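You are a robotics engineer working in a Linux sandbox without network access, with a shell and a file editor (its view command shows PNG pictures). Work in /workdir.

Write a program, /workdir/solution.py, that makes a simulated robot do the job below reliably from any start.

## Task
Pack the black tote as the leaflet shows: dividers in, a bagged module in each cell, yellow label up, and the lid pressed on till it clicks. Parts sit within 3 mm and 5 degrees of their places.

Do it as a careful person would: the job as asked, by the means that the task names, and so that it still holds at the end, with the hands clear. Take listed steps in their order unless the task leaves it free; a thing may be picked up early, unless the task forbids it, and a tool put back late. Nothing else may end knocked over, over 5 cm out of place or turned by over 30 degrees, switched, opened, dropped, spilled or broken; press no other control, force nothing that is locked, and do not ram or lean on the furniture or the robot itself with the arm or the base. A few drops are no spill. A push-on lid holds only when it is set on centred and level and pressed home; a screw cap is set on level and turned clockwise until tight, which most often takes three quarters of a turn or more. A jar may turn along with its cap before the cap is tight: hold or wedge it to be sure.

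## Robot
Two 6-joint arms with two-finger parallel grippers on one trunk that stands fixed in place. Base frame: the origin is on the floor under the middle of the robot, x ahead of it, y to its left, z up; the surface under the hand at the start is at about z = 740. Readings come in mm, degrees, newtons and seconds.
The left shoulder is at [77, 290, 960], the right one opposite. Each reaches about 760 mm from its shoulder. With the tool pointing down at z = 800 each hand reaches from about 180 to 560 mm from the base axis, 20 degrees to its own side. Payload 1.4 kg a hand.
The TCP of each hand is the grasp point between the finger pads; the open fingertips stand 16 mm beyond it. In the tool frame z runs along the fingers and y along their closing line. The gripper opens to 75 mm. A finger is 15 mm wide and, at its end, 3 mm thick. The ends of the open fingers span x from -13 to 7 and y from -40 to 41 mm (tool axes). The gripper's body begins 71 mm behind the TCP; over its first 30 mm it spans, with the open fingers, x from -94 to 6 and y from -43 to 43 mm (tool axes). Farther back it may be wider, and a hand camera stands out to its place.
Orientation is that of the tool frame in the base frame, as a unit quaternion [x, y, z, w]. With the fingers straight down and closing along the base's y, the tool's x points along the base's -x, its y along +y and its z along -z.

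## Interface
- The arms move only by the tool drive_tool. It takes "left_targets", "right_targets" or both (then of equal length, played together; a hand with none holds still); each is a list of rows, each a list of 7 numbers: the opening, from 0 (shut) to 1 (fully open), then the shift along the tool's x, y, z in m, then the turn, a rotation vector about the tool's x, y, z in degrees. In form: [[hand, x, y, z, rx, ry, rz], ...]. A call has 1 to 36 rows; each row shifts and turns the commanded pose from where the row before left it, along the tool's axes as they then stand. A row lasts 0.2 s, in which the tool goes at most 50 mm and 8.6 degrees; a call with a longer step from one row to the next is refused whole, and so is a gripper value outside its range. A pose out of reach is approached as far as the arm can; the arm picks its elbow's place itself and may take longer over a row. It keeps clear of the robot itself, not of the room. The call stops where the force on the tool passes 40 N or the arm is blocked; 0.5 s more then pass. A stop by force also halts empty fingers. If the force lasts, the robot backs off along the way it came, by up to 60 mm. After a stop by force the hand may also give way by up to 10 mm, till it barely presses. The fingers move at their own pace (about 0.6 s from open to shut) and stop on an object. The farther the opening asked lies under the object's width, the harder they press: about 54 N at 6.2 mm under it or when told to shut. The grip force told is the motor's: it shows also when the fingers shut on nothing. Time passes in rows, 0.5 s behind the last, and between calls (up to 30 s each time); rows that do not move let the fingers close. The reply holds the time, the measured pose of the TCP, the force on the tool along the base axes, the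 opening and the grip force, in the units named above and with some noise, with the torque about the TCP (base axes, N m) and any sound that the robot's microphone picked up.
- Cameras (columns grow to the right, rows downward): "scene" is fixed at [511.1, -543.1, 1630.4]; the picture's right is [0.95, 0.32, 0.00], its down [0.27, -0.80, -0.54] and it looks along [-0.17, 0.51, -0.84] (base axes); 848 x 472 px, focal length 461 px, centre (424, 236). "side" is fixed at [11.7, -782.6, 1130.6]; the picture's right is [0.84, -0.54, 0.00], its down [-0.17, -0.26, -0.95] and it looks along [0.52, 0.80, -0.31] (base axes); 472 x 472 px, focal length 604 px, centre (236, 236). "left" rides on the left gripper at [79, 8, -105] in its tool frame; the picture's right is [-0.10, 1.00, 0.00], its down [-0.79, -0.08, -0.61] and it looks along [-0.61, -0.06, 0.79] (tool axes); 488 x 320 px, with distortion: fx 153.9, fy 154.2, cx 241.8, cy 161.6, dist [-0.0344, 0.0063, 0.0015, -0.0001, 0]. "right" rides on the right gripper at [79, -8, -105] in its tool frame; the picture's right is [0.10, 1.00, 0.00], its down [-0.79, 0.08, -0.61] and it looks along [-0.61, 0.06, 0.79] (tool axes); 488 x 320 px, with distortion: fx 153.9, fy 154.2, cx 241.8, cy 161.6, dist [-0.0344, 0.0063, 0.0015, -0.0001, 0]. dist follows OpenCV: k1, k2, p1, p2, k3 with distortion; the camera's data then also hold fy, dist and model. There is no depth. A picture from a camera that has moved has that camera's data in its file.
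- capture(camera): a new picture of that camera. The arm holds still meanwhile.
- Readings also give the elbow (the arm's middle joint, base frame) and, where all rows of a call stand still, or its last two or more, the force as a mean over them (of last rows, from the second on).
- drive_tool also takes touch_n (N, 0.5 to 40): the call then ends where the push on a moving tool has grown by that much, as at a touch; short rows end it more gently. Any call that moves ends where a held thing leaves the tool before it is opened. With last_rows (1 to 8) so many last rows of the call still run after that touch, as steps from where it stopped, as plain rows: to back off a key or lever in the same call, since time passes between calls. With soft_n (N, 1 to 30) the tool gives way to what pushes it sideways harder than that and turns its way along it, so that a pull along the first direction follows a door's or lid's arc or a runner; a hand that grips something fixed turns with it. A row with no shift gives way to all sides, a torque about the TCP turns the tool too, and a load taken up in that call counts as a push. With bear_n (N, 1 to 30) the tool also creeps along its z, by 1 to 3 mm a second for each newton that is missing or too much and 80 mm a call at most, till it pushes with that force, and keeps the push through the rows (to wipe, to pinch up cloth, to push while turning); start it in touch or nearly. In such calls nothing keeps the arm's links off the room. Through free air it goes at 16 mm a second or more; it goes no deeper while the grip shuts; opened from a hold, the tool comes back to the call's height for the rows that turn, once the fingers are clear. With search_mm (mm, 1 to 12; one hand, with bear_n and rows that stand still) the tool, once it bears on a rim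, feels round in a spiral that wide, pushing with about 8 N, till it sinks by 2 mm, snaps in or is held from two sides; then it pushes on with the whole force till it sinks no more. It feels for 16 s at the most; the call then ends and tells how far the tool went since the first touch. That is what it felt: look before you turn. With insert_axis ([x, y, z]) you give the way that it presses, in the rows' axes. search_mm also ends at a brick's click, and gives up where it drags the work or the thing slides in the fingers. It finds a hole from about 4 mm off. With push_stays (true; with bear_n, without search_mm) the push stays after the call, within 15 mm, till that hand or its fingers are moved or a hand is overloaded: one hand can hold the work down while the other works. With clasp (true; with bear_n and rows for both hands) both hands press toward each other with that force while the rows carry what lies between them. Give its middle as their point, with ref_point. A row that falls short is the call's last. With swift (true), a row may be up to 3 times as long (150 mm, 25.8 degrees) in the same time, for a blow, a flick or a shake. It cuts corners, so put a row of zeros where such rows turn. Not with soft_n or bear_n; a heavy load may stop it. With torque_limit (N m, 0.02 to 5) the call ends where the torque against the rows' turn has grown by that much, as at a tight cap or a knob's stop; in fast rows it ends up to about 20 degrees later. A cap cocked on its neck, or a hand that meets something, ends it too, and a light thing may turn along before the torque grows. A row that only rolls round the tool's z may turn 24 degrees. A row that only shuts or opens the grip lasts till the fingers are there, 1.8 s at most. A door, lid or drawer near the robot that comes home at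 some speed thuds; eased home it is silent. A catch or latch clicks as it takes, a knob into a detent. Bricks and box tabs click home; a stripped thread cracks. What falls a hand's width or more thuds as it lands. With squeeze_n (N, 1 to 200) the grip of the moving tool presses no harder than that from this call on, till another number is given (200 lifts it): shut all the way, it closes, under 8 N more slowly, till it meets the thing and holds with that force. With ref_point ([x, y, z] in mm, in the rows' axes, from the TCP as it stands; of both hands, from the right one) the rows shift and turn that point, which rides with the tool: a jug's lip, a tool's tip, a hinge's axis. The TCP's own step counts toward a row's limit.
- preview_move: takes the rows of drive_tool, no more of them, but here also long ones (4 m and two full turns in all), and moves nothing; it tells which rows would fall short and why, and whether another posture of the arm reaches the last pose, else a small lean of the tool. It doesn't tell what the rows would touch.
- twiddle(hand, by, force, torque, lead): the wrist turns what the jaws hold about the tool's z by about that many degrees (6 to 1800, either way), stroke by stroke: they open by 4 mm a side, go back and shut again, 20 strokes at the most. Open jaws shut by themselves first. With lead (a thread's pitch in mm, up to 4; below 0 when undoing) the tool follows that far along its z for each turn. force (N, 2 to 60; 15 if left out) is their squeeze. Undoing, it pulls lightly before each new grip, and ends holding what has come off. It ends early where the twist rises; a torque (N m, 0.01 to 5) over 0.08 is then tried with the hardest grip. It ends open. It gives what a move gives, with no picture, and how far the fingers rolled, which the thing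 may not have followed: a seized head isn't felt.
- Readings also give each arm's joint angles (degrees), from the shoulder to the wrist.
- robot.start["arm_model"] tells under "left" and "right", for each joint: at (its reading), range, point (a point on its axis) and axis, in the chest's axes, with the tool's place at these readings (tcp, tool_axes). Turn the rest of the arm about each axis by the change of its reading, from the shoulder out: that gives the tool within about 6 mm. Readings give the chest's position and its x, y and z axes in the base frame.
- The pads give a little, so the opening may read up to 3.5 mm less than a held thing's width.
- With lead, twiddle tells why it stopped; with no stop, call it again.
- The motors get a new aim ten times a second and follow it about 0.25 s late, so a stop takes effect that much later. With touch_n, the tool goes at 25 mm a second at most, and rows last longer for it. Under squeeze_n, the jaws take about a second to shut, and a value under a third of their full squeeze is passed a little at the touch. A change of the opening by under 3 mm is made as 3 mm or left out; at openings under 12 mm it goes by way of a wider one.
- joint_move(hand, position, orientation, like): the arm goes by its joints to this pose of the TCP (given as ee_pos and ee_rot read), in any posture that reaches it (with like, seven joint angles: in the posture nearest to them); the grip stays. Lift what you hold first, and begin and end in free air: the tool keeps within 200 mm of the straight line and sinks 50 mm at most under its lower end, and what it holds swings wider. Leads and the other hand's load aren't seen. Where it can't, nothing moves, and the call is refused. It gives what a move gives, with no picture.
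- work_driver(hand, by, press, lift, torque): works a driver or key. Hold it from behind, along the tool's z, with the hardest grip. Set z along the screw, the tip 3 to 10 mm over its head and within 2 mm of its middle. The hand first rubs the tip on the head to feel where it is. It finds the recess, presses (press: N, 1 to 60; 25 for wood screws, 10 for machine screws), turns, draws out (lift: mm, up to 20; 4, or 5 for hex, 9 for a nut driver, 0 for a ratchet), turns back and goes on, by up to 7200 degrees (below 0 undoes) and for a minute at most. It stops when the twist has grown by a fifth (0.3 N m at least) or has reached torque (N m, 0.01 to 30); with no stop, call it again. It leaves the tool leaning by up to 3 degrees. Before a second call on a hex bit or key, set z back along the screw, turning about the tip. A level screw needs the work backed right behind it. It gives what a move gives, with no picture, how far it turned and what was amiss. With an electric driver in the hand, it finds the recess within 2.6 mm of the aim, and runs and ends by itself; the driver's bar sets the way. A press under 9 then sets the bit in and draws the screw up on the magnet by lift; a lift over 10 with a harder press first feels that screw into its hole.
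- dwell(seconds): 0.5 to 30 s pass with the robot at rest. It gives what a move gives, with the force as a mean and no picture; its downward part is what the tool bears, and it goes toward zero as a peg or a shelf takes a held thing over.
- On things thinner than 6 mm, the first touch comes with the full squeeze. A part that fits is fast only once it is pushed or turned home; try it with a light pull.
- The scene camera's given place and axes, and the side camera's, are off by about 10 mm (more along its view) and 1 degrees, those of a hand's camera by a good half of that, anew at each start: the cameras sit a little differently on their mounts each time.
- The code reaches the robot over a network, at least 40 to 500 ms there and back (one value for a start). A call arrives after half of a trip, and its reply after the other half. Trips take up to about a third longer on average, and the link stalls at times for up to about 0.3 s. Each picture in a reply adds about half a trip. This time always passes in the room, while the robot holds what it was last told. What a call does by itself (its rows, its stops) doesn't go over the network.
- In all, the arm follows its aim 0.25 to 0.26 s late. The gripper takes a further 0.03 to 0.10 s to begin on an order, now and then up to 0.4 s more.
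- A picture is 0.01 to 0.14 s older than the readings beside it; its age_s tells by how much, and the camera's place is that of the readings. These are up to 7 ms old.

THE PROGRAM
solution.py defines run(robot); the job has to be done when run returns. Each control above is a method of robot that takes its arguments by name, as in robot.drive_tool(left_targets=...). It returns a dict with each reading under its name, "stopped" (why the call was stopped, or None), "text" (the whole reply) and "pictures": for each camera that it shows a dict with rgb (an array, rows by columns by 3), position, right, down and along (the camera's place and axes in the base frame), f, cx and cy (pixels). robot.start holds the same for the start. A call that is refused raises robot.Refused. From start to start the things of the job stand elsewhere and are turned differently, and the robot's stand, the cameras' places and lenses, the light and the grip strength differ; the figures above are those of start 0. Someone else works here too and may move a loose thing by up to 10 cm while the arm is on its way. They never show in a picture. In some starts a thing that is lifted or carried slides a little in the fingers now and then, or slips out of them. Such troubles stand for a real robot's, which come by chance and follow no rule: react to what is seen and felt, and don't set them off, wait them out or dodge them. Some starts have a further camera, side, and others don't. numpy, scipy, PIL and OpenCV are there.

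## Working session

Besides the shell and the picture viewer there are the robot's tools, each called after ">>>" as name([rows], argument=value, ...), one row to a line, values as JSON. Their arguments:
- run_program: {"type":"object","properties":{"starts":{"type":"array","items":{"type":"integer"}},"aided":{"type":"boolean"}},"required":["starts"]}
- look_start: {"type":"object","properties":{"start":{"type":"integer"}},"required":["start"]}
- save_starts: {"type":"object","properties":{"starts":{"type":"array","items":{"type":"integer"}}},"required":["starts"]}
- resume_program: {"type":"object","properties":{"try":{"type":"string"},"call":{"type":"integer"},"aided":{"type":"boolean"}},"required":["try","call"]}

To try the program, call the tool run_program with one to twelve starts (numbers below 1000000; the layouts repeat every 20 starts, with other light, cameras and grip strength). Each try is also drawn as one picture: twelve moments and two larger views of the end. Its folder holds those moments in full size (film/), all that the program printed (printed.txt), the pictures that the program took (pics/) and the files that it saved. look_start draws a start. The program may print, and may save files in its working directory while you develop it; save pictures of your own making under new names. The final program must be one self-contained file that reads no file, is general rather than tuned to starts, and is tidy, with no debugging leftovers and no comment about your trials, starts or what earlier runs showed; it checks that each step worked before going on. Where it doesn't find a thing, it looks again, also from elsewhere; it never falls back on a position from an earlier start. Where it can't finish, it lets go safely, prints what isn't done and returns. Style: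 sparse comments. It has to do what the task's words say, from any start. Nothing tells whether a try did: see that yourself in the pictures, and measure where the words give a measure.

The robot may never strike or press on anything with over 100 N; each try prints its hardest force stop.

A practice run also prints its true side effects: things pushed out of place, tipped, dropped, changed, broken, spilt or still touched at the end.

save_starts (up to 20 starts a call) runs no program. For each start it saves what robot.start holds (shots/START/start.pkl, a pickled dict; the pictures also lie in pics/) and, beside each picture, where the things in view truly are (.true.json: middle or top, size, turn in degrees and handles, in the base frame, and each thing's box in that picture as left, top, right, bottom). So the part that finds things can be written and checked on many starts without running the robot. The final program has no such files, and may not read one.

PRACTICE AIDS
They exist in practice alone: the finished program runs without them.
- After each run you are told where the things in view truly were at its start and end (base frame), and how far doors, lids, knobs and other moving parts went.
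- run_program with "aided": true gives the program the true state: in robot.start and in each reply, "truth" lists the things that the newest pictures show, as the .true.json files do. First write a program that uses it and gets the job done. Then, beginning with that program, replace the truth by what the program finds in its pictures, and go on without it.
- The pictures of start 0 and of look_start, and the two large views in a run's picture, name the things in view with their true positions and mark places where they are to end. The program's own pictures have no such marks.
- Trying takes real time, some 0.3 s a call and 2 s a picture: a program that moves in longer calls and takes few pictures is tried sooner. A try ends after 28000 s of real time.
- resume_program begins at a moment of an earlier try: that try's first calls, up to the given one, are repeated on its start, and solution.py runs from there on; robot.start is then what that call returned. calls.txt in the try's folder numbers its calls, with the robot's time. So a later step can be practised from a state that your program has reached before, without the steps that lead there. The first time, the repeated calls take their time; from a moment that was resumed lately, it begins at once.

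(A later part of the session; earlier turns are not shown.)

```bash
cd /workdir; cat src/d_vision.py src/e_belief.py
```

```text
# ---------------------------------------------------------------- pictures

NOISE = 60 * np.eye(3)


def ramp(x, low, high):
    return np.clip((x - low) / (high - low), 0, 1)


def colour_maps(rgb):
    """How much each pixel looks like each material, from 0 to 1. The gripper's housing gives the neutral grey."""
    neutral = rgb[-35:, 225:262].mean((0, 1)) + 4
    smooth = (cv2.GaussianBlur(rgb, (0, 0), 0.6) + 4) * neutral[1] / neutral
    r, g, b = np.moveaxis(smooth, 2, 0)
    red, blue = np.log(r / g), np.log(b / g)
    mat = ramp(-red, 0.25, 0.55) * ramp(-blue, -0.25, -0.12)
    light = smooth.mean(2) / (np.median(g[mat > 0.9]) if (mat > 0.9).sum() > 500 else 90.0)
    yellow = ramp(-blue, 0.55, 0.8) * ramp(red, -0.2, -0.05) * ramp(-red, -0.5, -0.35) * ramp(light, 0.5, 0.8)
    pink = ramp(red, 0.12, 0.3) * ramp(red + blue, 0.0, 0.2) * ramp(-red, -1.1, -0.85)
    card = ramp(red - blue, 0.08, 0.28) * ramp(-blue, 0.03, 0.14) * ramp(-red - blue, -0.15, -0.03) * (1 - yellow)
    plain = ramp(-np.abs(red), -0.34, -0.1) * ramp(-np.abs(blue), -0.32, -0.14) * (1 - card)
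    by_label = cv2.dilate(yellow, np.ones((7, 7)))
    return {
        'black': plain * ramp(-light, -1.6, -1.2),
        'grey': plain * ramp(light, 0.85, 1.15),
        'finger': ramp(-np.abs(red + 0.06), -0.45, -0.2) * ramp(-np.abs(blue), -0.3, -0.12) * ramp(-light, -1.7, -0.8) * (1 - card),
        'blue': ramp(blue, 0.17, 0.4) * ramp(-red, 0.0, 0.15),
        'card': card * (1 - by_label),
        'bag': np.minimum(1, pink + yellow + card * by_label),
        'card top': card * (1 - by_label) * ramp(np.log(light), -0.9, 0.5),
        'label': yellow,
    }


class View:
    """The newest picture of a hand's camera; it holds till that arm moves."""

    def __init__(self, picture, camera):
        self.camera = camera
        self.focal = np.array([picture['f'], picture.get('fy', picture['f'])], float)
        self.centre = np.array([picture['cx'], picture['cy']], float)
        self.dist = np.array(picture.get('dist', np.zeros(5)), float)
        self.rgb = picture['rgb'].astype(np.float32)
        self.size = np.array(self.rgb.shape[1::-1])
        self.maps = colour_maps(self.rgb)
        self.hidden = {}

    @property
    def T(self):
        return self.camera.T

    def pixels(self, local):
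        xy = local[..., :2] / np.maximum(local[..., 2:], 1e-3)
        x, y = xy[..., 0], xy[..., 1]
        k1, k2, p1, p2, k3 = self.dist
        r2 = np.minimum(x * x + y * y, 6.0)
        radial = 1 + r2 * (k1 + r2 * (k2 + r2 * k3))
        bent = np.stack([x * radial + 2 * p1 * np.clip(x * y, -3, 3) + p2 * r2 * (1 + 2 * x * x / (x * x + y * y + 1e-9)),
                         y * radial + 2 * p2 * np.clip(x * y, -3, 3) + p1 * r2 * (1 + 2 * y * y / (x * x + y * y + 1e-9))], -1)
        return bent * self.focal + self.centre - 0.5

    def project(self, points):
        return self.pixels(apply(inv(self.T), points))

    def rays(self, uv):
        local = np.ones(uv.shape[:-1] + (3,))
        local[..., :2] = (uv - self.centre) / self.focal
        for _ in range(4):
            local[..., :2] += (uv - self.pixels(local)) / self.focal
        return unit(local) @ self.T[:3, :3].T

    def on_plane(self, uv, z):
        rays, eye = self.rays(np.asarray(uv, float)), self.T[:3, 3]
        return eye + rays * ((z - eye[2]) / np.minimum(rays[..., 2:], -1e-3))

    def sample(self, image, uv, outside=0.0):
        flat = uv.reshape(-1, 2).astype(np.float32)
        rows = -(-len(flat) // 1000) + 1
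        grid = np.resize(flat if len(flat) else np.zeros((1, 2), np.float32), (rows, 1000, 2))
        values = cv2.remap(image, grid, None, cv2.INTER_LINEAR, borderValue=(outside,) * 3)
        return values.reshape(rows * 1000, -1)[:len(flat)].reshape(uv.shape[:-1] + image.shape[2:])

    def covered(self, uv, thing=None):
        return self.sample(self.hidden[thing is not None and thing.parent is self.camera.parent], uv, 1.0) > 0.05

    def hide(self, solids, T, margin, in_hand=False):
        """Leaves out what these solids cover: for things in the room and, if asked, for those in the hand."""
        mask = np.zeros(self.rgb.shape[:2], np.uint8)
        for solid in solids:
            local = apply(inv(self.T) @ T, solid.ends)
            local = np.linspace(local[:, 0], local[:, 1], 6).reshape(-1, 3)
            uv = self.pixels(local[local[:, 2] > 5]).clip(-3000, 3000)
            if len(uv) > 2:
                cv2.fillConvexPoly(mask, cv2.convexHull(uv.round().astype(np.int32)), 1)
        disc = cv2.getStructuringElement(cv2.MORPH_ELLIPSE, (2 * margin + 1,) * 2)
        for key in {False, in_hand}:
            self.hidden[key] = np.maximum(self.hidden[key], cv2.dilate(mask, disc))

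    def cast(self, uv, things):
        """The colour and the distance of what the model shows at these pixels."""
        rays, colours = self.rays(uv), np.full(len(uv), '', object)
        nearest = np.full(len(uv), np.inf)
        for thing in things:
            back = inv(thing.T)
            eye, local = apply(back, self.T[:3, 3]), rays @ back[:3, :3].T
            for solid in thing.solids:
                near = np.flatnonzero(local @ (solid.middle - eye) > solid.cone(eye))
                if solid.opaque and len(near):
                    depth = solid.depth(eye, local[near])
                    colours[near[depth < nearest[near]]] = solid.colour
                    nearest[near] = np.minimum(nearest[near], depth)
        return colours, nearest


def outline(view, thing, things, spacing=3.0):
    """Points on the thing's visible outline, with outward normals in the picture."""
    eye, to_camera = apply(inv(thing.T), view.T[:3, 3]), inv(view.T) @ thing.T
    points, normals, colours = [np.zeros((0, 3))], [np.zeros((0, 2))], []
    for solid in thing.solids:
        if not solid.outline or solid.colour == 'label' and not solid.facing(eye):
            continue
        for a, b in solid.silhouette(eye):
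            line = np.linspace(a, b, 24)
            local = apply(to_camera, line)
            uv = view.pixels(local)
            seen = (local[:, 2] > 10) & (np.abs(uv - view.size / 2) < view.size / 2 + 30).all(1)
            run = np.r_[0, np.cumsum(np.linalg.norm(np.diff(uv, axis=0), axis=1) * (seen[1:] & seen[:-1]))]
            if run[-1] < spacing:
                continue
            count = int(run[-1] / spacing)
            share = np.interp((np.arange(count) + 0.5) * run[-1] / count, run, np.linspace(0, 1, 24))
            p = a + share[:, None] * (b - a)
            uv = view.pixels(apply(to_camera, p))
            along = unit(view.pixels(apply(to_camera, p + unit(b - a) * 0.1)) - uv)
            normal = along[:, ::-1] * [1, -1]
            inward = view.pixels(apply(to_camera, p + unit(solid.middle - p) * 0.1)) - uv
            points.append(p)
            normals.append(normal * -np.sign((normal * inward).sum(1, keepdims=True)))
            colours += [solid.colour] * count
    points, normals, colours = np.vstack(points), np.vstack(normals), np.array(colours, object)
    local = apply(to_camera, points)
    uv = view.pixels(local)
    keep = ~view.covered(uv + 3 * normals, thing) & ~view.covered(uv - 2 * normals, thing)
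    points, normals, colours, uv = points[keep], normals[keep], colours[keep], uv[keep]
    distance = np.linalg.norm(local[keep], axis=1)
    _, inner = view.cast(uv - 0.3 * normals, things)
    beside, outer = view.cast(uv + 1.5 * normals, things)
    beyond, _ = view.cast(uv + 3.5 * normals, things)
    alike = np.array([a.startswith(own) or b.startswith(own) for a, b, own in zip(beside, beyond, colours)], bool)
    keep = (inner > distance - 6) & (outer > distance - 4) & ~alike
    return points[keep], normals[keep], colours[keep]


def find_edges(view, thing, uv, normals, colours, reach):
    """Where along each normal the colour ends (pixels), and how clearly."""
    steps = np.arange(-reach - 3, reach + 3.1, 0.5)
    along = normals[:, ::-1] * [1, -1]
    grid = (uv[:, None, None] + steps[None, :, None, None] * normals[:, None, None]
            + np.array([-1.0, 0.0, 1.0])[None, None, :, None] * along[:, None, None])
    member = np.zeros(grid.shape[:2])
    for colour in set(colours):
        member[colours == colour] = view.sample(view.maps[colour], grid[colours == colour]).mean(2)
    n = len(steps) - 12
    inner = sum(member[:, k:k + n] for k in (2, 3, 4)) / 3
    outer = sum(member[:, k:k + n] for k in (8, 9, 10)) / 3
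    blocked = view.covered(grid[:, :, 1], thing)
    score = (inner - outer) * ~(blocked[:, 2:2 + n] | blocked[:, 10:10 + n])
    best = np.argmax(score * (1 - 0.4 * (steps[6:-6] / reach) ** 2), 1)
    rows = np.arange(len(uv))
    window = view.sample(view.rgb, grid).mean(2)[rows[:, None], best[:, None] + np.arange(13)]
    inside, outside = window[:, 1:3].mean(1), window[:, 10:12].mean(1)
    # the mix of channels that tells the two sides apart best, however each is shaded
    noise = NOISE + 0.06 * (inside[:, :, None] * inside[:, None] + outside[:, :, None] * outside[:, None])
    axis = np.linalg.solve(noise, (outside - inside)[..., None])[..., 0]
    rise = np.maximum(np.diff((window * axis[:, None]).sum(2), axis=1), 0)
    rise = np.maximum(rise - 0.35 * rise.max(1, keepdims=True), 0) + 1e-9
    fine = rise @ (np.arange(12) - 5.5) / rise.sum(1) / 2
    return steps[6 + best] + fine, ramp(score[rows, best], 0.2, 0.5)


def best_shift(views, thing, things, shifts, spread):
    """The shift, along the room's axes, that best lays the thing's outline on the ends of its colours."""
    score, count = np.zeros(len(shifts)), 0
    for view in views:
        points, normals, colours = outline(view, thing, things, 4.0)
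        points = apply(thing.T, points)
        normals = normals * np.maximum(1.5, spread * view.focal[0] / np.linalg.norm(points - view.T[:3, 3], axis=1))[:, None]
        uv, count = view.project(points + shifts[:, None]), count + len(points)
        for colour in set(colours):
            own = colours == colour
            for across, sign in ((-1, 1), (-0.5, 1), (0.5, -1), (1, -1)):
                score += sign * view.sample(view.maps[colour], uv[:, own] + across * normals[own]).sum(1)
    best = np.argmax(score - 1e-3 * np.linalg.norm(shifts, axis=1))
    return score[best] / (2 * count + 10), shifts[best]


def patches(view, colour, z, radius, known, count):
    """Places at height z with a patch of this colour and size that no known thing accounts for."""
    cell = radius / 8
    grid = np.stack(np.meshgrid(np.arange(120, 760, cell), np.arange(-640, 640, cell), [z], indexing='ij'), -1)[:, :, 0]
    uv = view.project(grid)
    value = view.sample(view.maps[colour], uv) * ~view.covered(uv)
    lit = value > 0.2
    value[lit] *= view.cast(uv[lit], known)[0] == ''
    score = cv2.GaussianBlur(value, (0, 0), 5) - cv2.GaussianBlur(value, (0, 0), 12)
    peaks = np.argwhere((score == cv2.dilate(score, np.ones((11, 11)))) & (score > 0.05))
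    return [grid[i, j] for i, j in sorted(peaks, key=lambda peak: -score[tuple(peak)])[:count]]


def overlap(view, thing, things, colour):
    """The share of the thing's visible area of this colour that the picture bears out, and that area (pixels)."""
    uv = view.project(apply(thing.T, np.vstack([solid.points for solid in thing.solids])))
    low, high = np.clip(uv.min(0), 0, view.size), np.clip(uv.max(0), 0, view.size)
    step = max(1.0, np.sqrt(np.prod(high - low) / 4000))
    uv = np.mgrid[low[0]:high[0]:step, low[1]:high[1]:step].reshape(2, -1).T
    uv = uv[~view.covered(uv, thing)]
    colours, depth = view.cast(uv, [thing])
    uv, depth = uv[colours == colour], depth[colours == colour]
    uv = uv[view.cast(uv, things)[1] > depth - 0.01]
    return view.sample(view.maps[colour], uv).sum() / max(len(uv), 1), len(uv) * step ** 2


# ---------------------------------------------------------------- estimation

class Belief:
    """One covariance over all that is estimated: six numbers for each member, along its own axes."""

    def __init__(self):
        self.members, self.cov = [], np.zeros((0, 0))

    def columns(self, *members):
        return np.concatenate([6 * self.members.index(member) + np.arange(6) for member in members])

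    def add(self, member, sigma):
        if member not in self.members:
            self.members.append(member)
            self.cov = np.pad(self.cov, (0, 6))
        self.fade(member, 0.0, sigma)

    def drop(self, member):
        own = self.columns(member)
        self.cov = np.delete(np.delete(self.cov, own, 0), own, 1)
        self.members.remove(member)

    def fade(self, member, kept, sigma):
        own = self.columns(member)
        self.cov[own] *= kept
        self.cov[:, own] *= kept
        self.cov[own, own] += np.square(sigma)

    def save(self):
        return list(self.members), [member.place for member in self.members], self.cov.copy()

    def restore(self, saved):
        self.members, self.cov = list(saved[0]), saved[2].copy()
        for member, place in zip(*saved[:2]):
            member.place = place

    def spread(self, thing):
        """The thing's twist along its own axes for each estimated number."""
        rates = np.zeros((6, len(self.cov)))
        if isinstance(thing, Arm):
            from_shoulder = lever(inv(thing.shoulder.place) @ thing.T)
            rates[:, self.columns(thing.sag, thing.offsets, thing.shoulder)] = np.hstack([np.eye(6), thing.jacobian, from_shoulder])
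        elif thing is not None:
            rates = lever(thing.place) @ self.spread(thing.parent)
            if thing in self.members:
                rates[:, self.columns(thing)] = np.eye(6)
        return rates

    def misses(self, view, thing, points, normals, target):
        """Pixels from an outline to the edges, and their rates for each estimated number."""
        to_camera = inv(view.T) @ thing.T
        local = apply(to_camera, points)
        uv = view.pixels(local)
        slope = np.stack([((view.pixels(local + 0.01 * e) - uv) * normals).sum(1) for e in np.eye(3)], 1) * 100
        own = slope @ to_camera[:3, :3]
        rates = np.hstack([-slope, -np.radians(np.cross(local, slope)), own, np.radians(np.cross(points, own))])
        return ((target - uv) * normals).sum(1), rates @ np.vstack([self.spread(view.camera), self.spread(thing)])

    def fit(self, pairs, things):
        """Corrects all members till, for each pair of a view and a thing, the outline lies on the picture's edges.

        Gives for each thing how many points of its outline were met, and how many are in view.
        """
        saved, one = self.save(), np.eye(len(self.cov))
        step, normal, reaches, tally = np.zeros(len(one)), 0 * one, {}, {}
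        while not reaches or max(reaches.values()) > 2:
            marks = {}
            for pair in pairs:
                view, thing = pair
                if tally.get(pair) == (0, 0):
                    continue
                points, normals, colours = outline(view, thing, things)
                if len(points) < 4:
                    reaches[pair], tally[pair] = 2, (0, 0)
                    continue
                uv = view.project(apply(thing.T, points))
                if pair in reaches:
                    reaches[pair] = max(2, int(0.65 * reaches[pair]))
                else:
                    rates = self.misses(view, thing, points, normals, uv)[1]
                    reaches[pair] = int(np.clip(3 + 2.5 * np.sqrt((rates @ self.cov * rates).sum(1).mean()), 3, 22))
                offset, weight = find_edges(view, thing, uv, normals, colours, reaches[pair])
                marks[pair] = points, normals, uv + offset[:, None] * normals, weight
            for tightness in (0.5, 0.25, 0.15):
                normal, pull = 0 * one, np.zeros(len(one))
                for pair, (points, normals, target, weight) in marks.items():
                    miss, rates = self.misses(*pair, points, normals, target)
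                    scale = max(0.5, tightness * reaches[pair])
                    trust = weight / (1 + (miss / scale) ** 2) ** 2 / (2 * scale) ** 2 / (1 + weight.sum() / 80)
                    normal += rates.T @ (rates * trust[:, None])
                    pull += rates.T @ (trust * miss)
                    tally[pair] = int(((weight > 0.3) & (np.abs(miss) < 1.2)).sum()), len(miss)
                step = self.cov @ np.linalg.solve(one + normal @ self.cov, pull + normal @ step)
                self.restore(saved)
                for member, own in zip(self.members, step.reshape(-1, 6)):
                    member.nudge(own)
        self.cov = np.linalg.solve(one + self.cov @ normal, self.cov)
        self.cov = (self.cov + self.cov.T) / 2
        found = collections.defaultdict(lambda: np.zeros(2, int))
        for (_, thing), counts in tally.items():
            found[thing] += counts
        return found


def share(found):
    return found[0] / max(found[1], 12)
```

```bash
cd /workdir; cat src/f_arm.py src/g_scene.py src/h_planning.py
```

```text
# ---------------------------------------------------------------- arms

class Offsets:
    """What the joints truly have beyond their readings."""

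    def __init__(self):
        self.place = np.zeros(6)

    def nudge(self, step):
        self.place = self.place + step


class Arm:
    """Moves a tool to true poses, by way of what has been learnt of its readings' errors."""

    SAG = np.array([1.6, 1.6, 1.6, 0.4, 0.4, 0.4])
    PLAY = np.array([0.4, 0.4, 0.3, 0.08, 0.08, 0.08])

    def __init__(self, robot, hand, belief):
        self.robot, self.hand, self.side, self.belief = robot, hand, SIDE[hand], belief
        self.offsets, self.sag, self.camera = Offsets(), Thing(), Thing(parent=self)
        self.fingers = Thing('fingers', parent=self)
        self.nominal = shift(60, 300 * self.side, 960)
        self.shoulder, self.slack = Thing(place=self.nominal), np.zeros(6)
        self.opening, self.held, self.other, self.clicked = 1.0, None, None, False
        belief.add(self.shoulder, [7, 5, 6, 0.5, 1.4, 0.5])
        belief.add(self.offsets, [1.0, 1.5, 1.0, 2.3, 1.6, 2.6])
        belief.add(self.sag, self.SAG)
        belief.add(self.camera, [4, 4, 6, 0.5, 0.5, 0.5])
        self.q = self.angles(robot.start)
        self.note(robot.start)
        self.aimed = self.read
        self.mount = self.camera.place = inv(self.read) @ camera_pose(robot.start['pictures'][hand])

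    def angles(self, reply):
        return np.delete(reply[self.hand + '_joint angles'], 2)

    def note(self, reply):
        self.reply = reply
        self.read = pose(reply[self.hand + '_ee_pos'], Rotation.from_quat(reply[self.hand + '_ee_rot']).as_matrix())
        self.gap = reply[self.hand + '_finger_gap']
        self.force = np.array(reply[self.hand + '_force'])
        travel = np.linalg.norm(self.angles(reply) - self.q)
        self.slack[0] = np.clip(self.slack[0] - (self.angles(reply) - self.q)[0], -0.11, 0.11)
        self.q = self.angles(reply)
        if travel > 0.15:
            kept = np.exp(-travel / 120)
            self.sag.place = pose(*(kept * twist(self.sag.place)).reshape(2, 3))
            self.belief.fade(self.sag, kept, np.hypot(self.SAG * np.sqrt(1 - kept ** 2), self.PLAY))
        self.bare, self.solved = inv(forward(self.side, self.q)[0]), None
        self.fingers.solids = finger_pair(self.gap)

    @property
    def T(self):
        if self.solved is not self.offsets.place:
            self.solved = self.offsets.place
            self.chain, self.jacobian = forward(self.side, self.q + self.solved + self.slack)
        return self.shoulder.place @ inv(self.nominal) @ self.read @ self.bare @ self.chain @ self.sag.place

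    def joints_for(self, T):
        T = self.nominal @ inv(self.shoulder.place) @ T @ inv(self.sag.place)
        return inverse(self.side, T) - self.offsets.place - self.slack

    def margin(self, T):
        """Degrees left to the nearest joint limit at one or many poses."""
        q = self.joints_for(T)
        return np.minimum(q - LOW, HIGH - q).min(-1)

    def reading_for(self, T):
        return self.read @ self.bare @ forward(self.side, self.joints_for(T))[0]

    def drive(self, poses, gain=(0.4, 0.4, 0.2), **options):
        """Plays these readings as rows. Tells why the arm stopped early, if it did.

        Friction leaves the arm a little off its aim; the gain is the share of that which the next move makes up for.
        """
        steps = [twist(inv(a) @ b) for a, b in zip([self.aimed, *poses], poses)]
        rows = [[float(v) for v in (self.opening, *step[:3] / 1000, *step[3:])] for step in steps]
        elbow = self.q[2]
        for first in range(0, len(rows), 36):
            reply = self.robot.drive_tool(**{self.hand + '_targets': rows[first:first + 36]}, **options)
            self.note(reply)
            self.clicked |= bool(re.search('heard:.*(snap|click)', reply['text']))
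            stop = reply['stopped'] or 'out of reach' in reply['text']
            if stop:
                break
        # to and from a stretched arm, the hand takes longer to get where it is read
        if min(elbow, self.q[2]) < 50 and abs(elbow - self.q[2]) > 5:
            self.note(self.robot.dwell(seconds=1))
        end = self.read if stop else poses[-1]
        self.aimed = shift(*gain * (self.read - end)[:3, 3]) @ end @ turn(*gain[0] * twist(inv(end) @ self.read)[3:])
        return stop

    @property
    def behind(self):
        """How far the hand is kept above its aim."""
        return self.read[2, 3] - self.aimed[2, 3]

    def path(self, goals, step):
        """Straight lines for the grasp point, while the wrist turns as its joints allow."""
        poses = [self.aimed]
        for goal in goals:
            start, end = poses[-1], self.reading_for(goal)
            q0, q1 = inverse(self.side, start), self.joints_for(goal)
            a, b = forward(self.side, q0)[0], forward(self.side, q1)[0]
            count = 1
            while True:
                line = []
                for s in np.arange(1, count + 1) / count:
                    slip = (1 - s) * twist(inv(a) @ start)[3:] + s * twist(inv(b) @ end)[3:]
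                    T = forward(self.side, q0 + s * (q1 - q0))[0] @ turn(*slip)
                    line.append(pose((1 - s) * start[:3, 3] + s * end[:3, 3], T[:3, :3]))
                moves = np.array([twist(inv(u) @ v) for u, v in zip([start, *line], line)])
                excess = (np.linalg.norm(moves.reshape(-1, 2, 3), axis=2) / [step, min(8, step / 3)]).max()
                if excess <= 1:
                    break
                count = int(count * excess) + 1
            poses += line
        return poses[1:]

    def go(self, *goals, step=40, rest=0, **options):
        poses = self.path(goals, step)
        return self.drive(poses + poses[-1:] * max(rest, len(poses) > 4), **options)

    def settle(self, goal, within=0.7, tries=5):
        """Takes out what friction has left of the way to a pose."""
        for _ in range(tries):
            miss = twist(inv(self.T) @ goal)
            if np.linalg.norm(miss * [1, 1, 0.6, 1.5, 1.5, 1.5]) < within or self.go(goal, step=20, gain=(0.6, 0.6, 0.6)):
                break

    def grip(self, gap, **options):
        self.opening = gap / 75
        self.drive([self.aimed] * 2, gain=(0, 0, 0), **options)

    def picture(self):
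        picture = self.robot.capture(camera=self.hand)['pictures'][self.hand]
        self.read = camera_pose(picture) @ inv(self.mount)
        return self.masked(View(picture, self.camera))

    def masked(self, view):
        view.hidden = {key: np.zeros(view.rgb.shape[:2], np.float32) for key in (False, True)}
        view.hide(PALM, self.T, 3, in_hand=True)
        view.hide(self.fingers.solids, self.T, 2)
        view.hide(self.other.fingers.solids + PALM + CAMERA, self.other.T, 3, in_hand=True)
        if self.held:
            view.hide(self.held.solids, self.held.T, 4)
        return view

    def find_fingers(self, views):
        """Learns from the fingers' outline, before any backgrounds, how the camera sits on the hand."""
        self.camera.place = self.mount
        across, axes = np.arange(-12, 12.1, 2), self.camera.T[:3, :3]
        shifts = corners(across, across, np.arange(-27, 27.1, 3)) @ axes.T
        best = best_shift([self.masked(view) for view in views], self.fingers, [self.fingers], shifts, 1.5)[1]
        self.camera.place = self.mount @ shift(*-best @ axes)
        self.belief.add(self.camera, [2, 2, 4, 0.5, 0.5, 0.5])
        found = self.belief.fit([(self.masked(view), self.fingers) for view in views], [self.fingers])
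        log('fingers', tuple(found[self.fingers]), twist(inv(self.mount) @ self.camera.place))  # dev
        return share(found[self.fingers]) > 0.55


# ---------------------------------------------------------------- what is where

STANDING, LEANING, GRIPPED = (1, 1, 0.2, 0.4, 0.1, 0.8), (1, 1, 0.2, 2.5, 0.1, 0.6), (2, 0.1, 2, 0.3, 2, 0.3)


class Part(Thing):
    """A thing to be packed, with the measures for gripping it."""

    def __init__(self, name, solids, height, thickness, depth, offsets, squeeze, **where):
        super().__init__(name, solids, **where)
        self.length = np.ptp(solids[0].points[:, 0])
        self.height, self.thickness, self.depth, self.offsets, self.squeeze = height, thickness, depth, offsets, squeeze


class Scene:
    def __init__(self, robot):
        self.belief = Belief()
        self.arms = [Arm(robot, hand, self.belief) for hand in SIDE]
        self.arms[0].other, self.arms[1].other = self.arms[::-1]
        self.nest = Thing('nest', NEST, leeway=np.zeros(6))
        self.tote = Thing('tote', TOTE, self.nest)
        self.lid = Part('lid', LID, 37, 12, 20, (0,), 200)
        self.card_holder, self.bag_holder = Thing('divider holder', CARD_HOLDER), Thing('bag holder', BAG_HOLDER)
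        self.short, *self.longs = [
            Part(name, solids, 52, 3, 18, (0, -28, 28, -45, 45, -62, 62), 200,
                 parent=self.card_holder, place=shift(0, y - 0.2, 6) @ turn(x=lean), leeway=LEANING)
            for name, solids, y, lean in [('short divider', SHORT_CARD, -54, 3.7)] + [('long divider', LONG_CARD, y, -3) for y in (-18, 18, 54)]]
        self.modules = [Part('module', MODULE, 58, 21, 17, (0,), 40, parent=self.bag_holder, place=shift(x, y, 5), leeway=STANDING)
                        for x in (-52, 52) for y in (-81, -27, 27, 81)]
        for part in self.modules:
            part.play = (2.5, 2.5, 0.2, 0.4, 0.2, 2)
        self.lid.play = (1, 1, 3, 1.5, 1, 1)
        for part in (self.short, *self.longs):
            part.play = (0.8, 0.4, 0.2, 0.5, 0.1, 0.25)
        self.all = [self.nest, self.tote, self.lid, self.card_holder, self.short, *self.longs, self.bag_holder, *self.modules]
        self.colours = {self.lid: 'blue', self.nest: 'black', self.card_holder: 'card', self.bag_holder: 'bag'}

    @property
    def known(self):
        return [thing for thing in self.all if thing in self.belief.members]

    def put(self, thing, parent, place, sigma):
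        thing.parent, thing.place = parent, place
        self.belief.add(thing, sigma)

    def seat(self, part, place):
        part.leeway = np.array(part.play, float)
        self.put(part, self.tote, place, part.play)

    def fit(self, views, fitted, others=None):
        fingers = [view.camera.parent.fingers for view in views]
        things = list(dict.fromkeys(fingers + fitted + (self.known if others is None else others)))
        return self.belief.fit([*zip(views, fingers), *itertools.product(views, fitted)], things)

    def read(self, views):
        """Corrects all known things by these pictures, except those that they do not bear out."""
        for thing in self.known:
            self.belief.fade(thing, 1.0, 0.15 * thing.leeway)
        saved = self.belief.save()
        found = self.fit(views, self.known)
        for part in [arm.held for arm in self.arms if arm.held]:
            unmoved, slid = self.belief.save(), self.slid(views, part)
            if np.abs(twist(inv(part.place) @ slid)).max() > 1.5:
                self.belief.restore(saved)
                self.put(part, part.parent, slid, GRIPPED)
                prior, again = self.belief.save(), self.fit(views, self.known)
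                log('slid?', twist(inv(unmoved[1][unmoved[0].index(part)]) @ part.place), tuple(found[part]), tuple(again[part]))  # dev
                if share(again[part]) > share(found[part]) + 0.03:
                    saved, found = prior, again
                else:
                    self.belief.restore(unmoved)
        sound = [thing for thing in self.known if share(found[thing]) > 0.3]
        if any(found[thing][0] > 5 for thing in self.known if thing not in sound):
            self.belief.restore(saved)
            found.update(self.fit(views, sound))
        return found

    def slid(self, views, part):
        """The place between the fingers that suits a held part best."""
        place, axes, guesses = part.place, part.parent.T[:3, :3], []
        steps = np.arange(-14, 14.1, 1)
        for angle in (0, -2, 2, -4, 4, -7, 7, -10, 10, -14, 14, -18, 18, -22, 22, -27, 27):
            part.place = turn(y=angle) @ place
            score, best = best_shift(views, part, self.known, corners(steps, (0,), steps) @ axes.T, 1.5)
            guesses.append((score - 0.001 * abs(angle), shift(*best @ axes) @ part.place))
        part.place = place
        return max(guesses, key=lambda guess: guess[0])[1]

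    def contents(self, base):
        return [thing for thing in self.all if thing.parent is base]

    def forget(self, thing):
        for member in {thing, *self.contents(thing)} & set(self.belief.members):
            self.belief.drop(member)

    def search(self, view, base, yaws=np.arange(0, 360, 7.5)):
        """Looks for a thing, with all that stands in it, anywhere in a picture. Gives its likeliest spot, if any."""
        inside, others = self.contents(base), self.known
        group = Thing('', base.solids + [solid for thing in inside for solid in moved(thing.solids, thing.place)], base)
        colour = self.colours[base]
        points = np.vstack([solid.points for solid in group.solids if solid.colour == colour])
        middle, radius = points.mean(0), np.sqrt(points[:, :2].var(0).sum())
        spots = patches(view, colour, TABLE + middle[2], max(40, 0.75 * radius), others, 2)
        steps, saved, guesses, outcomes = np.arange(-55, 56, 5), self.belief.save(), [], []
        for spot in spots:
            for yaw in yaws:
                base.place = shift(*spot) @ turn(z=yaw) @ shift(*-middle)
                score, best = best_shift([view], group, [group, *others], corners(steps, steps, (0,)), 5)
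                guesses.append((score, shift(*best) @ base.place))
            if max(guess[0] for guess in guesses) > 0.5:
                break
        for _, place in sorted(guesses, key=lambda guess: -guess[0])[:4]:
            self.put(base, None, place, [20, 20, 0, 0, 0, 6])
            found = self.fit([view], [group], others)[group]
            filled = overlap(view, group, [group], colour)[0]
            framed = (np.abs(view.project(apply(base.T, points)) - view.size / 2) < view.size / 2).all(1).mean()
            outcomes.append((filled * found[0] / (found[1] + 15), framed, apply(base.T, middle), self.belief.save()))
            self.belief.restore(saved)
        if not outcomes:
            return None
        score, framed, spot, state = max(outcomes, key=lambda outcome: outcome[0])
        log('search', base.name, score, framed, spot)  # dev
        if score > 0.45 and framed > 0.95:
            self.belief.restore(state)
            if base is self.nest and base.T[1, 0] < 0:
                self.put(base, None, base.place @ turn(z=180), [10, 10, 0, 0, 0, 3])
            for thing in inside:
                self.belief.add(thing, 0.7 * thing.leeway)
        return spot if score > 0.2 else None


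# ---------------------------------------------------------------- grasps

LEANS = np.array(sorted(np.arange(-40, 40.1, 0.25), key=abs))
TILTS = np.array([turn(x=angle) for angle in LEANS])
FLIPS = (np.eye(4), turn(z=180))
HAND = finger_pair(25) + PALM + CAMERA


def grasp_pose(part, offset, pitch):
    """The tool in a part's frame. Pitch lowers the camera's side."""
    return shift(x=offset, z=part.height - part.depth + 16) @ turn(y=-pitch) @ DOWN


def leaned(arm, place, grasp, pivot=0.0, margin=1.5):
    """The tool's pose for a part at this place, and the least lean about the part's length that brings it in reach."""
    poses = place @ shift(z=pivot) @ TILTS @ shift(z=-pivot) @ grasp
    room = np.minimum(arm.margin(poses), margin)
    best = room.argmax()
    return poses[best], abs(LEANS[best]) if room[best] == margin else np.inf


@functools.lru_cache(64)
def hand_points(gap):
    solids = finger_pair(gap) + CAMERA + [box((-94, 6), 50, (-101, -68), '')]
    return np.vstack([np.linspace(a, b, int(np.linalg.norm(b - a) / 3) + 2) for solid in solids for a, b in solid.ends])


def clearance(points, things):
    gaps = [points[:, 2].min() - TABLE]
    for thing in things:
        local = apply(inv(thing.T), points)
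        gaps += [solid.distance(local).min() for solid in thing.solids if solid.opaque]
    return min(gaps)
```

```bash
cd /workdir; cat src/i_job.py
```

```text
# ---------------------------------------------------------------- the job

class Trouble(Exception):
    """Something that another try does not mend."""


def raised(T, z):
    return shift(z=z - T[2, 3]) @ T


class Packer:
    CLEAR = RIM + 18  # a part's underside while it is carried

    def __init__(self, robot):
        self.robot, self.scene = robot, Scene(robot)
        self.arms, self.watcher = self.scene.arms, None

    def park(self, arm):
        goal = shift(220, 400 * arm.side, 980) @ DOWN
        if np.linalg.norm(arm.T[:3, 3] - goal[:3, 3]) > 40:
            arm.go(goal)
        if arm is self.watcher:
            self.watcher = None

    def look(self, *arms):
        self.views = [arm.picture() for arm in arms if arm]
        found = self.scene.read(self.views)
        trace(self, found)  # dev
        return found

    def viewpoints(self, spot):
        """Hands and poses from which a camera looks down on a spot, the best first."""
        options = []
        for arm, swing in itertools.product(self.arms, (0, 35, -35)):
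            heading = np.degrees(np.arctan2(spot[1] - 300 * arm.side, spot[0] - 60)) + swing
            for pitch in range(-8, 40, 4):
                eye = shift(*spot[:2], TABLE + 360) @ turn(z=heading) @ shift(x=-330 * np.tan(np.radians(pitch + 17)))
                goal = eye @ turn(y=-pitch) @ DOWN @ shift(*-arm.mount[:3, 3])
                if arm.margin(goal) > 12 and not arm.held:
                    options.append((pitch + abs(swing) - 0.05 * spot[1] * arm.side, len(options), arm, goal))
                    break
        return [option[2:] for option in sorted(options)]

    def visit(self, arm, goal):
        self.park(arm.other)
        arm.opening = 0.2
        arm.go(raised(arm.T, max(arm.T[2, 3], 930)), goal)
        self.watcher = None
        return self.look(arm)

    def find(self, base, spot):
        """Searches for a thing that stands on the table: about this spot first, then all over."""
        self.scene.forget(base)
        for k, start in enumerate([spot, spot, (430, 0), (430, 260), (430, -260), (260, 0), (300, 330), (300, -330)]):
            for _ in range(2):
                options = [] if start is None else self.viewpoints(start)
                if options:
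                    self.visit(*options[k % 2 % len(options)])
                    start = self.scene.search(self.views[0], base)
                if base in self.scene.known:
                    return
        raise Trouble(f'the {base.name} is not to be seen')

    def survey(self):
        scene = self.scene
        for arm in self.arms:
            views = []
            for x, y, yaw in (260, 200, 0), (230, 300, 35), (300, 230, -25), (220, 330, 10):
                arm.go(shift(x, y * arm.side, 950) @ turn(z=yaw * arm.side) @ turn(y=15) @ DOWN)
                views.append(arm.picture())
                if len(views) > 1 and arm.find_fingers(views):
                    break
            else:
                raise Trouble(f'the {arm.hand} camera does not show its fingers')
        self.find(scene.nest, (480, -20))
        x, y = scene.nest.T[:2, 3]
        for base, spot in (scene.lid, (x - 180, y - 10)), (scene.bag_holder, (x - 50, y - 280)), (scene.card_holder, (x - 30, y + 270)):
            self.find(base, spot)

    def watch(self, arm, spot, busy):
        """Stands a hand where its camera sees a spot from the robot's side, clear of the other hand's poses."""
        hands = [Thing(solids=HAND, place=T) for T in busy]
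        options = []
        for distance, bearing, pitch in itertools.product(range(250, 351, 20), (25, 15, 35, 45), (15, 5, 28, -5)):
            eye = shift(*spot[:2], 960) @ turn(z=-bearing * arm.side) @ shift(x=-distance)
            goal = eye @ turn(z=45 * arm.side) @ turn(y=-pitch) @ DOWN @ shift(*-arm.mount[:3, 3])
            options.append((min(arm.margin(goal), 6) + min(clearance(apply(goal, hand_points(15)), hands), 15), -len(options), goal, (distance, bearing, pitch)))
        arm.opening = 0.2
        stop = arm.go(max(options)[2])
        log('watch', arm.hand, max(options)[0], max(options)[3], stop)  # dev
        self.watcher = arm

    def walls(self):
        """The leaflet behind the tote and the rack beside the table."""
        leaflet = Solid(np.vstack([corners((110, 400), 330, (0,)), corners((205, 400), 330, (265,))]), '')
        return Thing(solids=[leaflet, box(500, (-700, -510), (0, 900), '')], place=shift(*self.scene.nest.T[:3, 3]))

    def room(self, T, gap, but):
        return clearance(apply(T, hand_points(gap)), [self.walls()] + [thing for thing in self.scene.known if thing is not but])

    def plan(self, parts, seat, lowest):
        """The part, arm, grasp and turn of the seat that need the least lean and touch nothing."""
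        options, goal = [], self.scene.tote.T @ seat
        for arm, pitch, offset in itertools.product(self.arms, (-20, -10, 0, 10, 20, 28, 35, 43, 50), parts[0].offsets):
            grasp = grasp_pose(parts[0], offset, pitch)
            ends = [(flip, *leaned(arm, raised(goal, max(RIB_TOP, goal[2, 3])) @ flip, grasp, 0, 3)) for flip in FLIPS]
            for part, first in itertools.product(parts, FLIPS):
                start, lean = leaned(arm, shift(z=10) @ part.T @ first, grasp, part.height / 2, 3)
                for last, end, tilt in ends:
                    swing = abs(twist(inv(start) @ end)[5])
                    cost = (lean if part in self.scene.modules else 6 * lean) + 4 * tilt + 0.04 * abs(pitch - 10) + 0.02 * abs(offset) + 0.03 * max(swing - 100, 0)
                    cost += 0.15 * max(0, 45 - arm.joints_for(end)[2]) + 0.5 * (part.T[1, 3] * arm.side < 0) + 0.2 * (start[1, 0] * arm.side < 0) + 0.3 * (arm is self.watcher)
                    if np.isfinite(cost):
                        options.append((cost + 0.001 * np.hypot(*(part.T - goal)[:2, 3]), part, arm, first @ grasp, last @ first, (pitch, offset, lean, tilt)))
        for cost, part, arm, grasp, flip, info in sorted(options, key=lambda option: option[0]):
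            start = leaned(arm, part.T, grasp, part.height / 2)[0]
            end = leaned(arm, raised(goal, lowest) @ flip, grasp, 20)[0]
            if self.room(start, part.thickness + 21, part) > 2 and self.room(end, part.thickness + 5, part) > 1:
                log('plan', part.name, arm.hand, 'pitch,offset,lean,tilt', info)  # dev
                return part, arm, grasp, seat @ flip
        raise Trouble(f'the {parts[0].name} is out of reach')

    def pick(self, arm, part, grasp, meanwhile=lambda: None):
        over = lambda z: leaned(arm, part.T @ shift(z=z), grasp, part.height - part.depth)[0]
        arm.opening = (part.thickness + 21) / 75
        arm.go(raised(arm.T, max(arm.T[2, 3], RIM + 45)), raised(over(50), max(over(50)[2, 3], RIM + 45)))
        meanwhile()
        for z, step in ((part.depth + 8, 15), (0, 8)):
            found = self.look(arm)
            log('at part', tuple(found[part]), part.T[:3, 3])  # dev
            if share(found[part]) < 0.4:
                raise Trouble('not seen')
            arm.go(over(z), step=step)
        arm.settle(over(0), 1.3)
        arm.grip(0, squeeze_n=part.squeeze)
        log('gripped', arm.gap, arm.reply[arm.hand + '_finger_force'], arm.force, twist(inv(arm.T) @ over(0)))  # dev
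        if abs(arm.gap - part.thickness + 0.7) > 1.5:
            raise Trouble('missed')
        slip = twist(grasp @ inv(arm.T) @ part.T) * [1, 0, 1, 0, 1, 0]
        part.leeway, arm.held = np.array(GRIPPED), part
        self.scene.put(part, arm, inv(grasp) @ pose(slip[:3], slip[3:]), GRIPPED)
        out = part.T @ shift(z=20)
        self.carry(arm, out, raised(out, self.CLEAR), step=20)

    def aim(self, arm, place, pivot=0):
        return leaned(arm, place, inv(arm.held.place), pivot)[0]

    def carry(self, arm, *places, step=30):
        stop = arm.go(*[self.aim(arm, place) for place in places], step=step)
        if stop or abs(arm.gap - arm.held.thickness + 0.7) > 1.5:
            raise Trouble(f'carry {stop} {arm.gap}')

    def check(self, arm, seat):
        part = arm.held
        found = self.look(arm, self.watcher)
        log('held', tuple(found[part]), tuple(found[self.scene.tote]), 'off', twist(inv(self.scene.tote.T @ seat) @ part.T))  # dev
        if share(found[part]) < 0.4 or share(found[self.scene.tote]) < 0.3:
            raise Trouble('not seen in hand')

    def steer(self, arm, seat, z):
        """The tool's pose with the held part straight above its seat."""
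        return self.aim(arm, raised(self.scene.tote.T @ seat, z), max(0, CARD_TOP - z) / 2)

    def centre(self, arm, seat, within=0.8, tries=5, z=None):
        """Brings the held part straight above its seat, and to this height if one is given."""
        part, gain = arm.held, (0.6, 0.6, 0 if z is None else 0.5)
        for _ in range(tries):
            miss = twist(inv(part.T) @ self.steer(arm, seat, z or part.T[2, 3]) @ part.place)
            log('  cen', miss)  # dev
            if np.linalg.norm(miss * [1, 1, 0.4, 0.3, 0.3, part.length / 115]) < within:
                return True
            arm.go(self.steer(arm, seat, z or part.T[2, 3] - arm.behind), rest=2, gain=gain)
        return False

    def lower(self, arm, seat, z, stride=6):
        """Lowers the held part step by step, steering it. Tells whether it got there."""
        part = arm.held
        while part.T[2, 3] > z + 1.5:
            aim = part.T[2, 3] - arm.behind - np.clip(part.T[2, 3] - z, 2, stride)
            stop = arm.go(self.steer(arm, seat, aim), step=stride / 2 + 1, gain=(0.35, 0.35, 0))
            log('  low', twist(inv(self.scene.tote.T @ seat) @ part.T), arm.force, arm.behind)  # dev
            if stop or arm.behind > 16:
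                arm.go(arm.T, gain=(0, 0, 0))
                return False
        return True

    def fetch(self, arm, part, grasp, seat):
        """Brings a part over its seat, in view of the other hand."""
        goal = self.scene.tote.T @ seat
        busy = [leaned(arm, raised(goal, z), grasp)[0] for z in (self.CLEAR, RIB_TOP, goal[2, 3])]
        own_side = (part.T - goal)[1, 3] * arm.side > 150
        if self.watcher is arm:
            self.park(arm.other)
            self.park(arm)
        if not own_side or self.watcher is None:
            self.park(arm.other)
        self.pick(arm, part, grasp, lambda: own_side and self.watch(arm.other, goal[:3, 3], busy))
        self.carry(arm, raised(goal, self.CLEAR))
        if not own_side:
            self.watch(arm.other, goal[:3, 3], busy)

    def insert(self, parts, seat):
        scene = self.scene
        part, arm, grasp, seat = self.plan(parts, seat, FLOOR + (27 if parts[0] in scene.modules else 2))
        self.fetch(arm, part, grasp, seat)
        for _ in range(4):
            self.check(arm, seat)
            self.lower(arm, seat, RIM + 4, 8)
            self.centre(arm, seat)
            self.check(arm, seat)
            self.centre(arm, seat)
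            if self.lower(arm, seat, CARD_TOP - 12):
                break
            log('BLOCKED')  # dev
            self.carry(arm, raised(part.T, RIM + 8))
        else:
            raise Trouble('blocked')
        self.check(arm, seat)
        gap = part.thickness + (4 if part in scene.modules else 8)
        end = next(z for z in np.arange(FLOOR, RIM) if self.room(self.steer(arm, seat, z - 3), gap + 3, part) > 0.5)
        down = self.lower(arm, seat, end + 1)
        if part in scene.modules:
            self.centre(arm, seat, 0.8, 8, end + 1)
        log('release', down, end, twist(inv(scene.tote.T @ seat) @ part.T), arm.force, self.room(arm.T, gap, part))  # dev
        arm.grip(gap)
        log('opened', arm.gap, twist(inv(scene.tote.T @ seat) @ part.T))  # dev
        if arm.gap < gap - 1.2:
            arm.grip(gap - 3.1)
        grasp, arm.held = inv(part.place), None
        held = part.T
        scene.seat(part, seat)
        arm.go(leaned(arm, shift(z=25) @ held, grasp, part.height)[0], step=12)
        arm.opening = 0.6 if self.room(arm.T, 45, None) > 3 else arm.opening
        arm.go(leaned(arm, raised(held, max(RIM - 15, held[2, 3] + 28)), grasp, part.height)[0], step=20)
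        found = self.look(arm, self.watcher)
        log('PLACED', part.name, tuple(found[part]), twist(inv(seat) @ part.place))  # dev
        if share(found[scene.tote]) < 0.4:
            raise Trouble('tote')

    def close(self):
        scene, lid = self.scene, self.scene.lid
        for arm in self.arms:
            self.park(arm)
        part, arm, grasp, seat = self.plan([lid], shift(z=62), RIM - 9)
        self.fetch(arm, lid, grasp, seat)
        self.check(arm, seat)
        self.lower(arm, seat, RIM + 5, 6)
        self.centre(arm, seat, 0.6)
        self.check(arm, seat)
        self.centre(arm, seat, 0.6)
        self.lower(arm, seat, RIM - 12, 4)
        self.check(arm, seat)
        arm.clicked, rest = False, arm.T
        for depth in range(12, 100, 6):
            stop = arm.go(shift(z=-depth) @ rest, step=6, gain=(0, 0, 0))
            log('press', stop, twist(inv(scene.tote.T @ seat) @ lid.T), arm.force)  # dev
            if stop or arm.force[2] > 32 or arm.clicked:
                break
        arm.go(shift(z=-3) @ rest, step=10)
        arm.grip(30)
        arm.held = None
        scene.seat(lid, seat)
        arm.go(shift(z=40) @ rest, raised(rest, 960), step=20)
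        found = self.look(arm, self.watcher)
        log('LID', arm.clicked, tuple(found[lid]), twist(inv(seat) @ lid.place))  # dev
        for arm in self.arms:
            self.park(arm)

    def pack(self):
        scene, floor = self.scene, shift(z=FLOOR - TABLE)
        steps = [([scene.short], floor @ turn(z=90))] + [(scene.longs, floor @ shift(y=y)) for y in (-31, 0, 31)]
        steps += [(scene.modules, floor @ shift(x, y)) for x in (43.8, -43.8) for y in (-46, -15.5, 15.5, 46)]
        if not scene.known:
            self.survey()
        for parts, seat in steps[len(scene.contents(scene.tote)):]:
            self.insert([part for part in parts if part.parent is not scene.tote], seat)
            snapshot(self)  # dev
        self.close()
```

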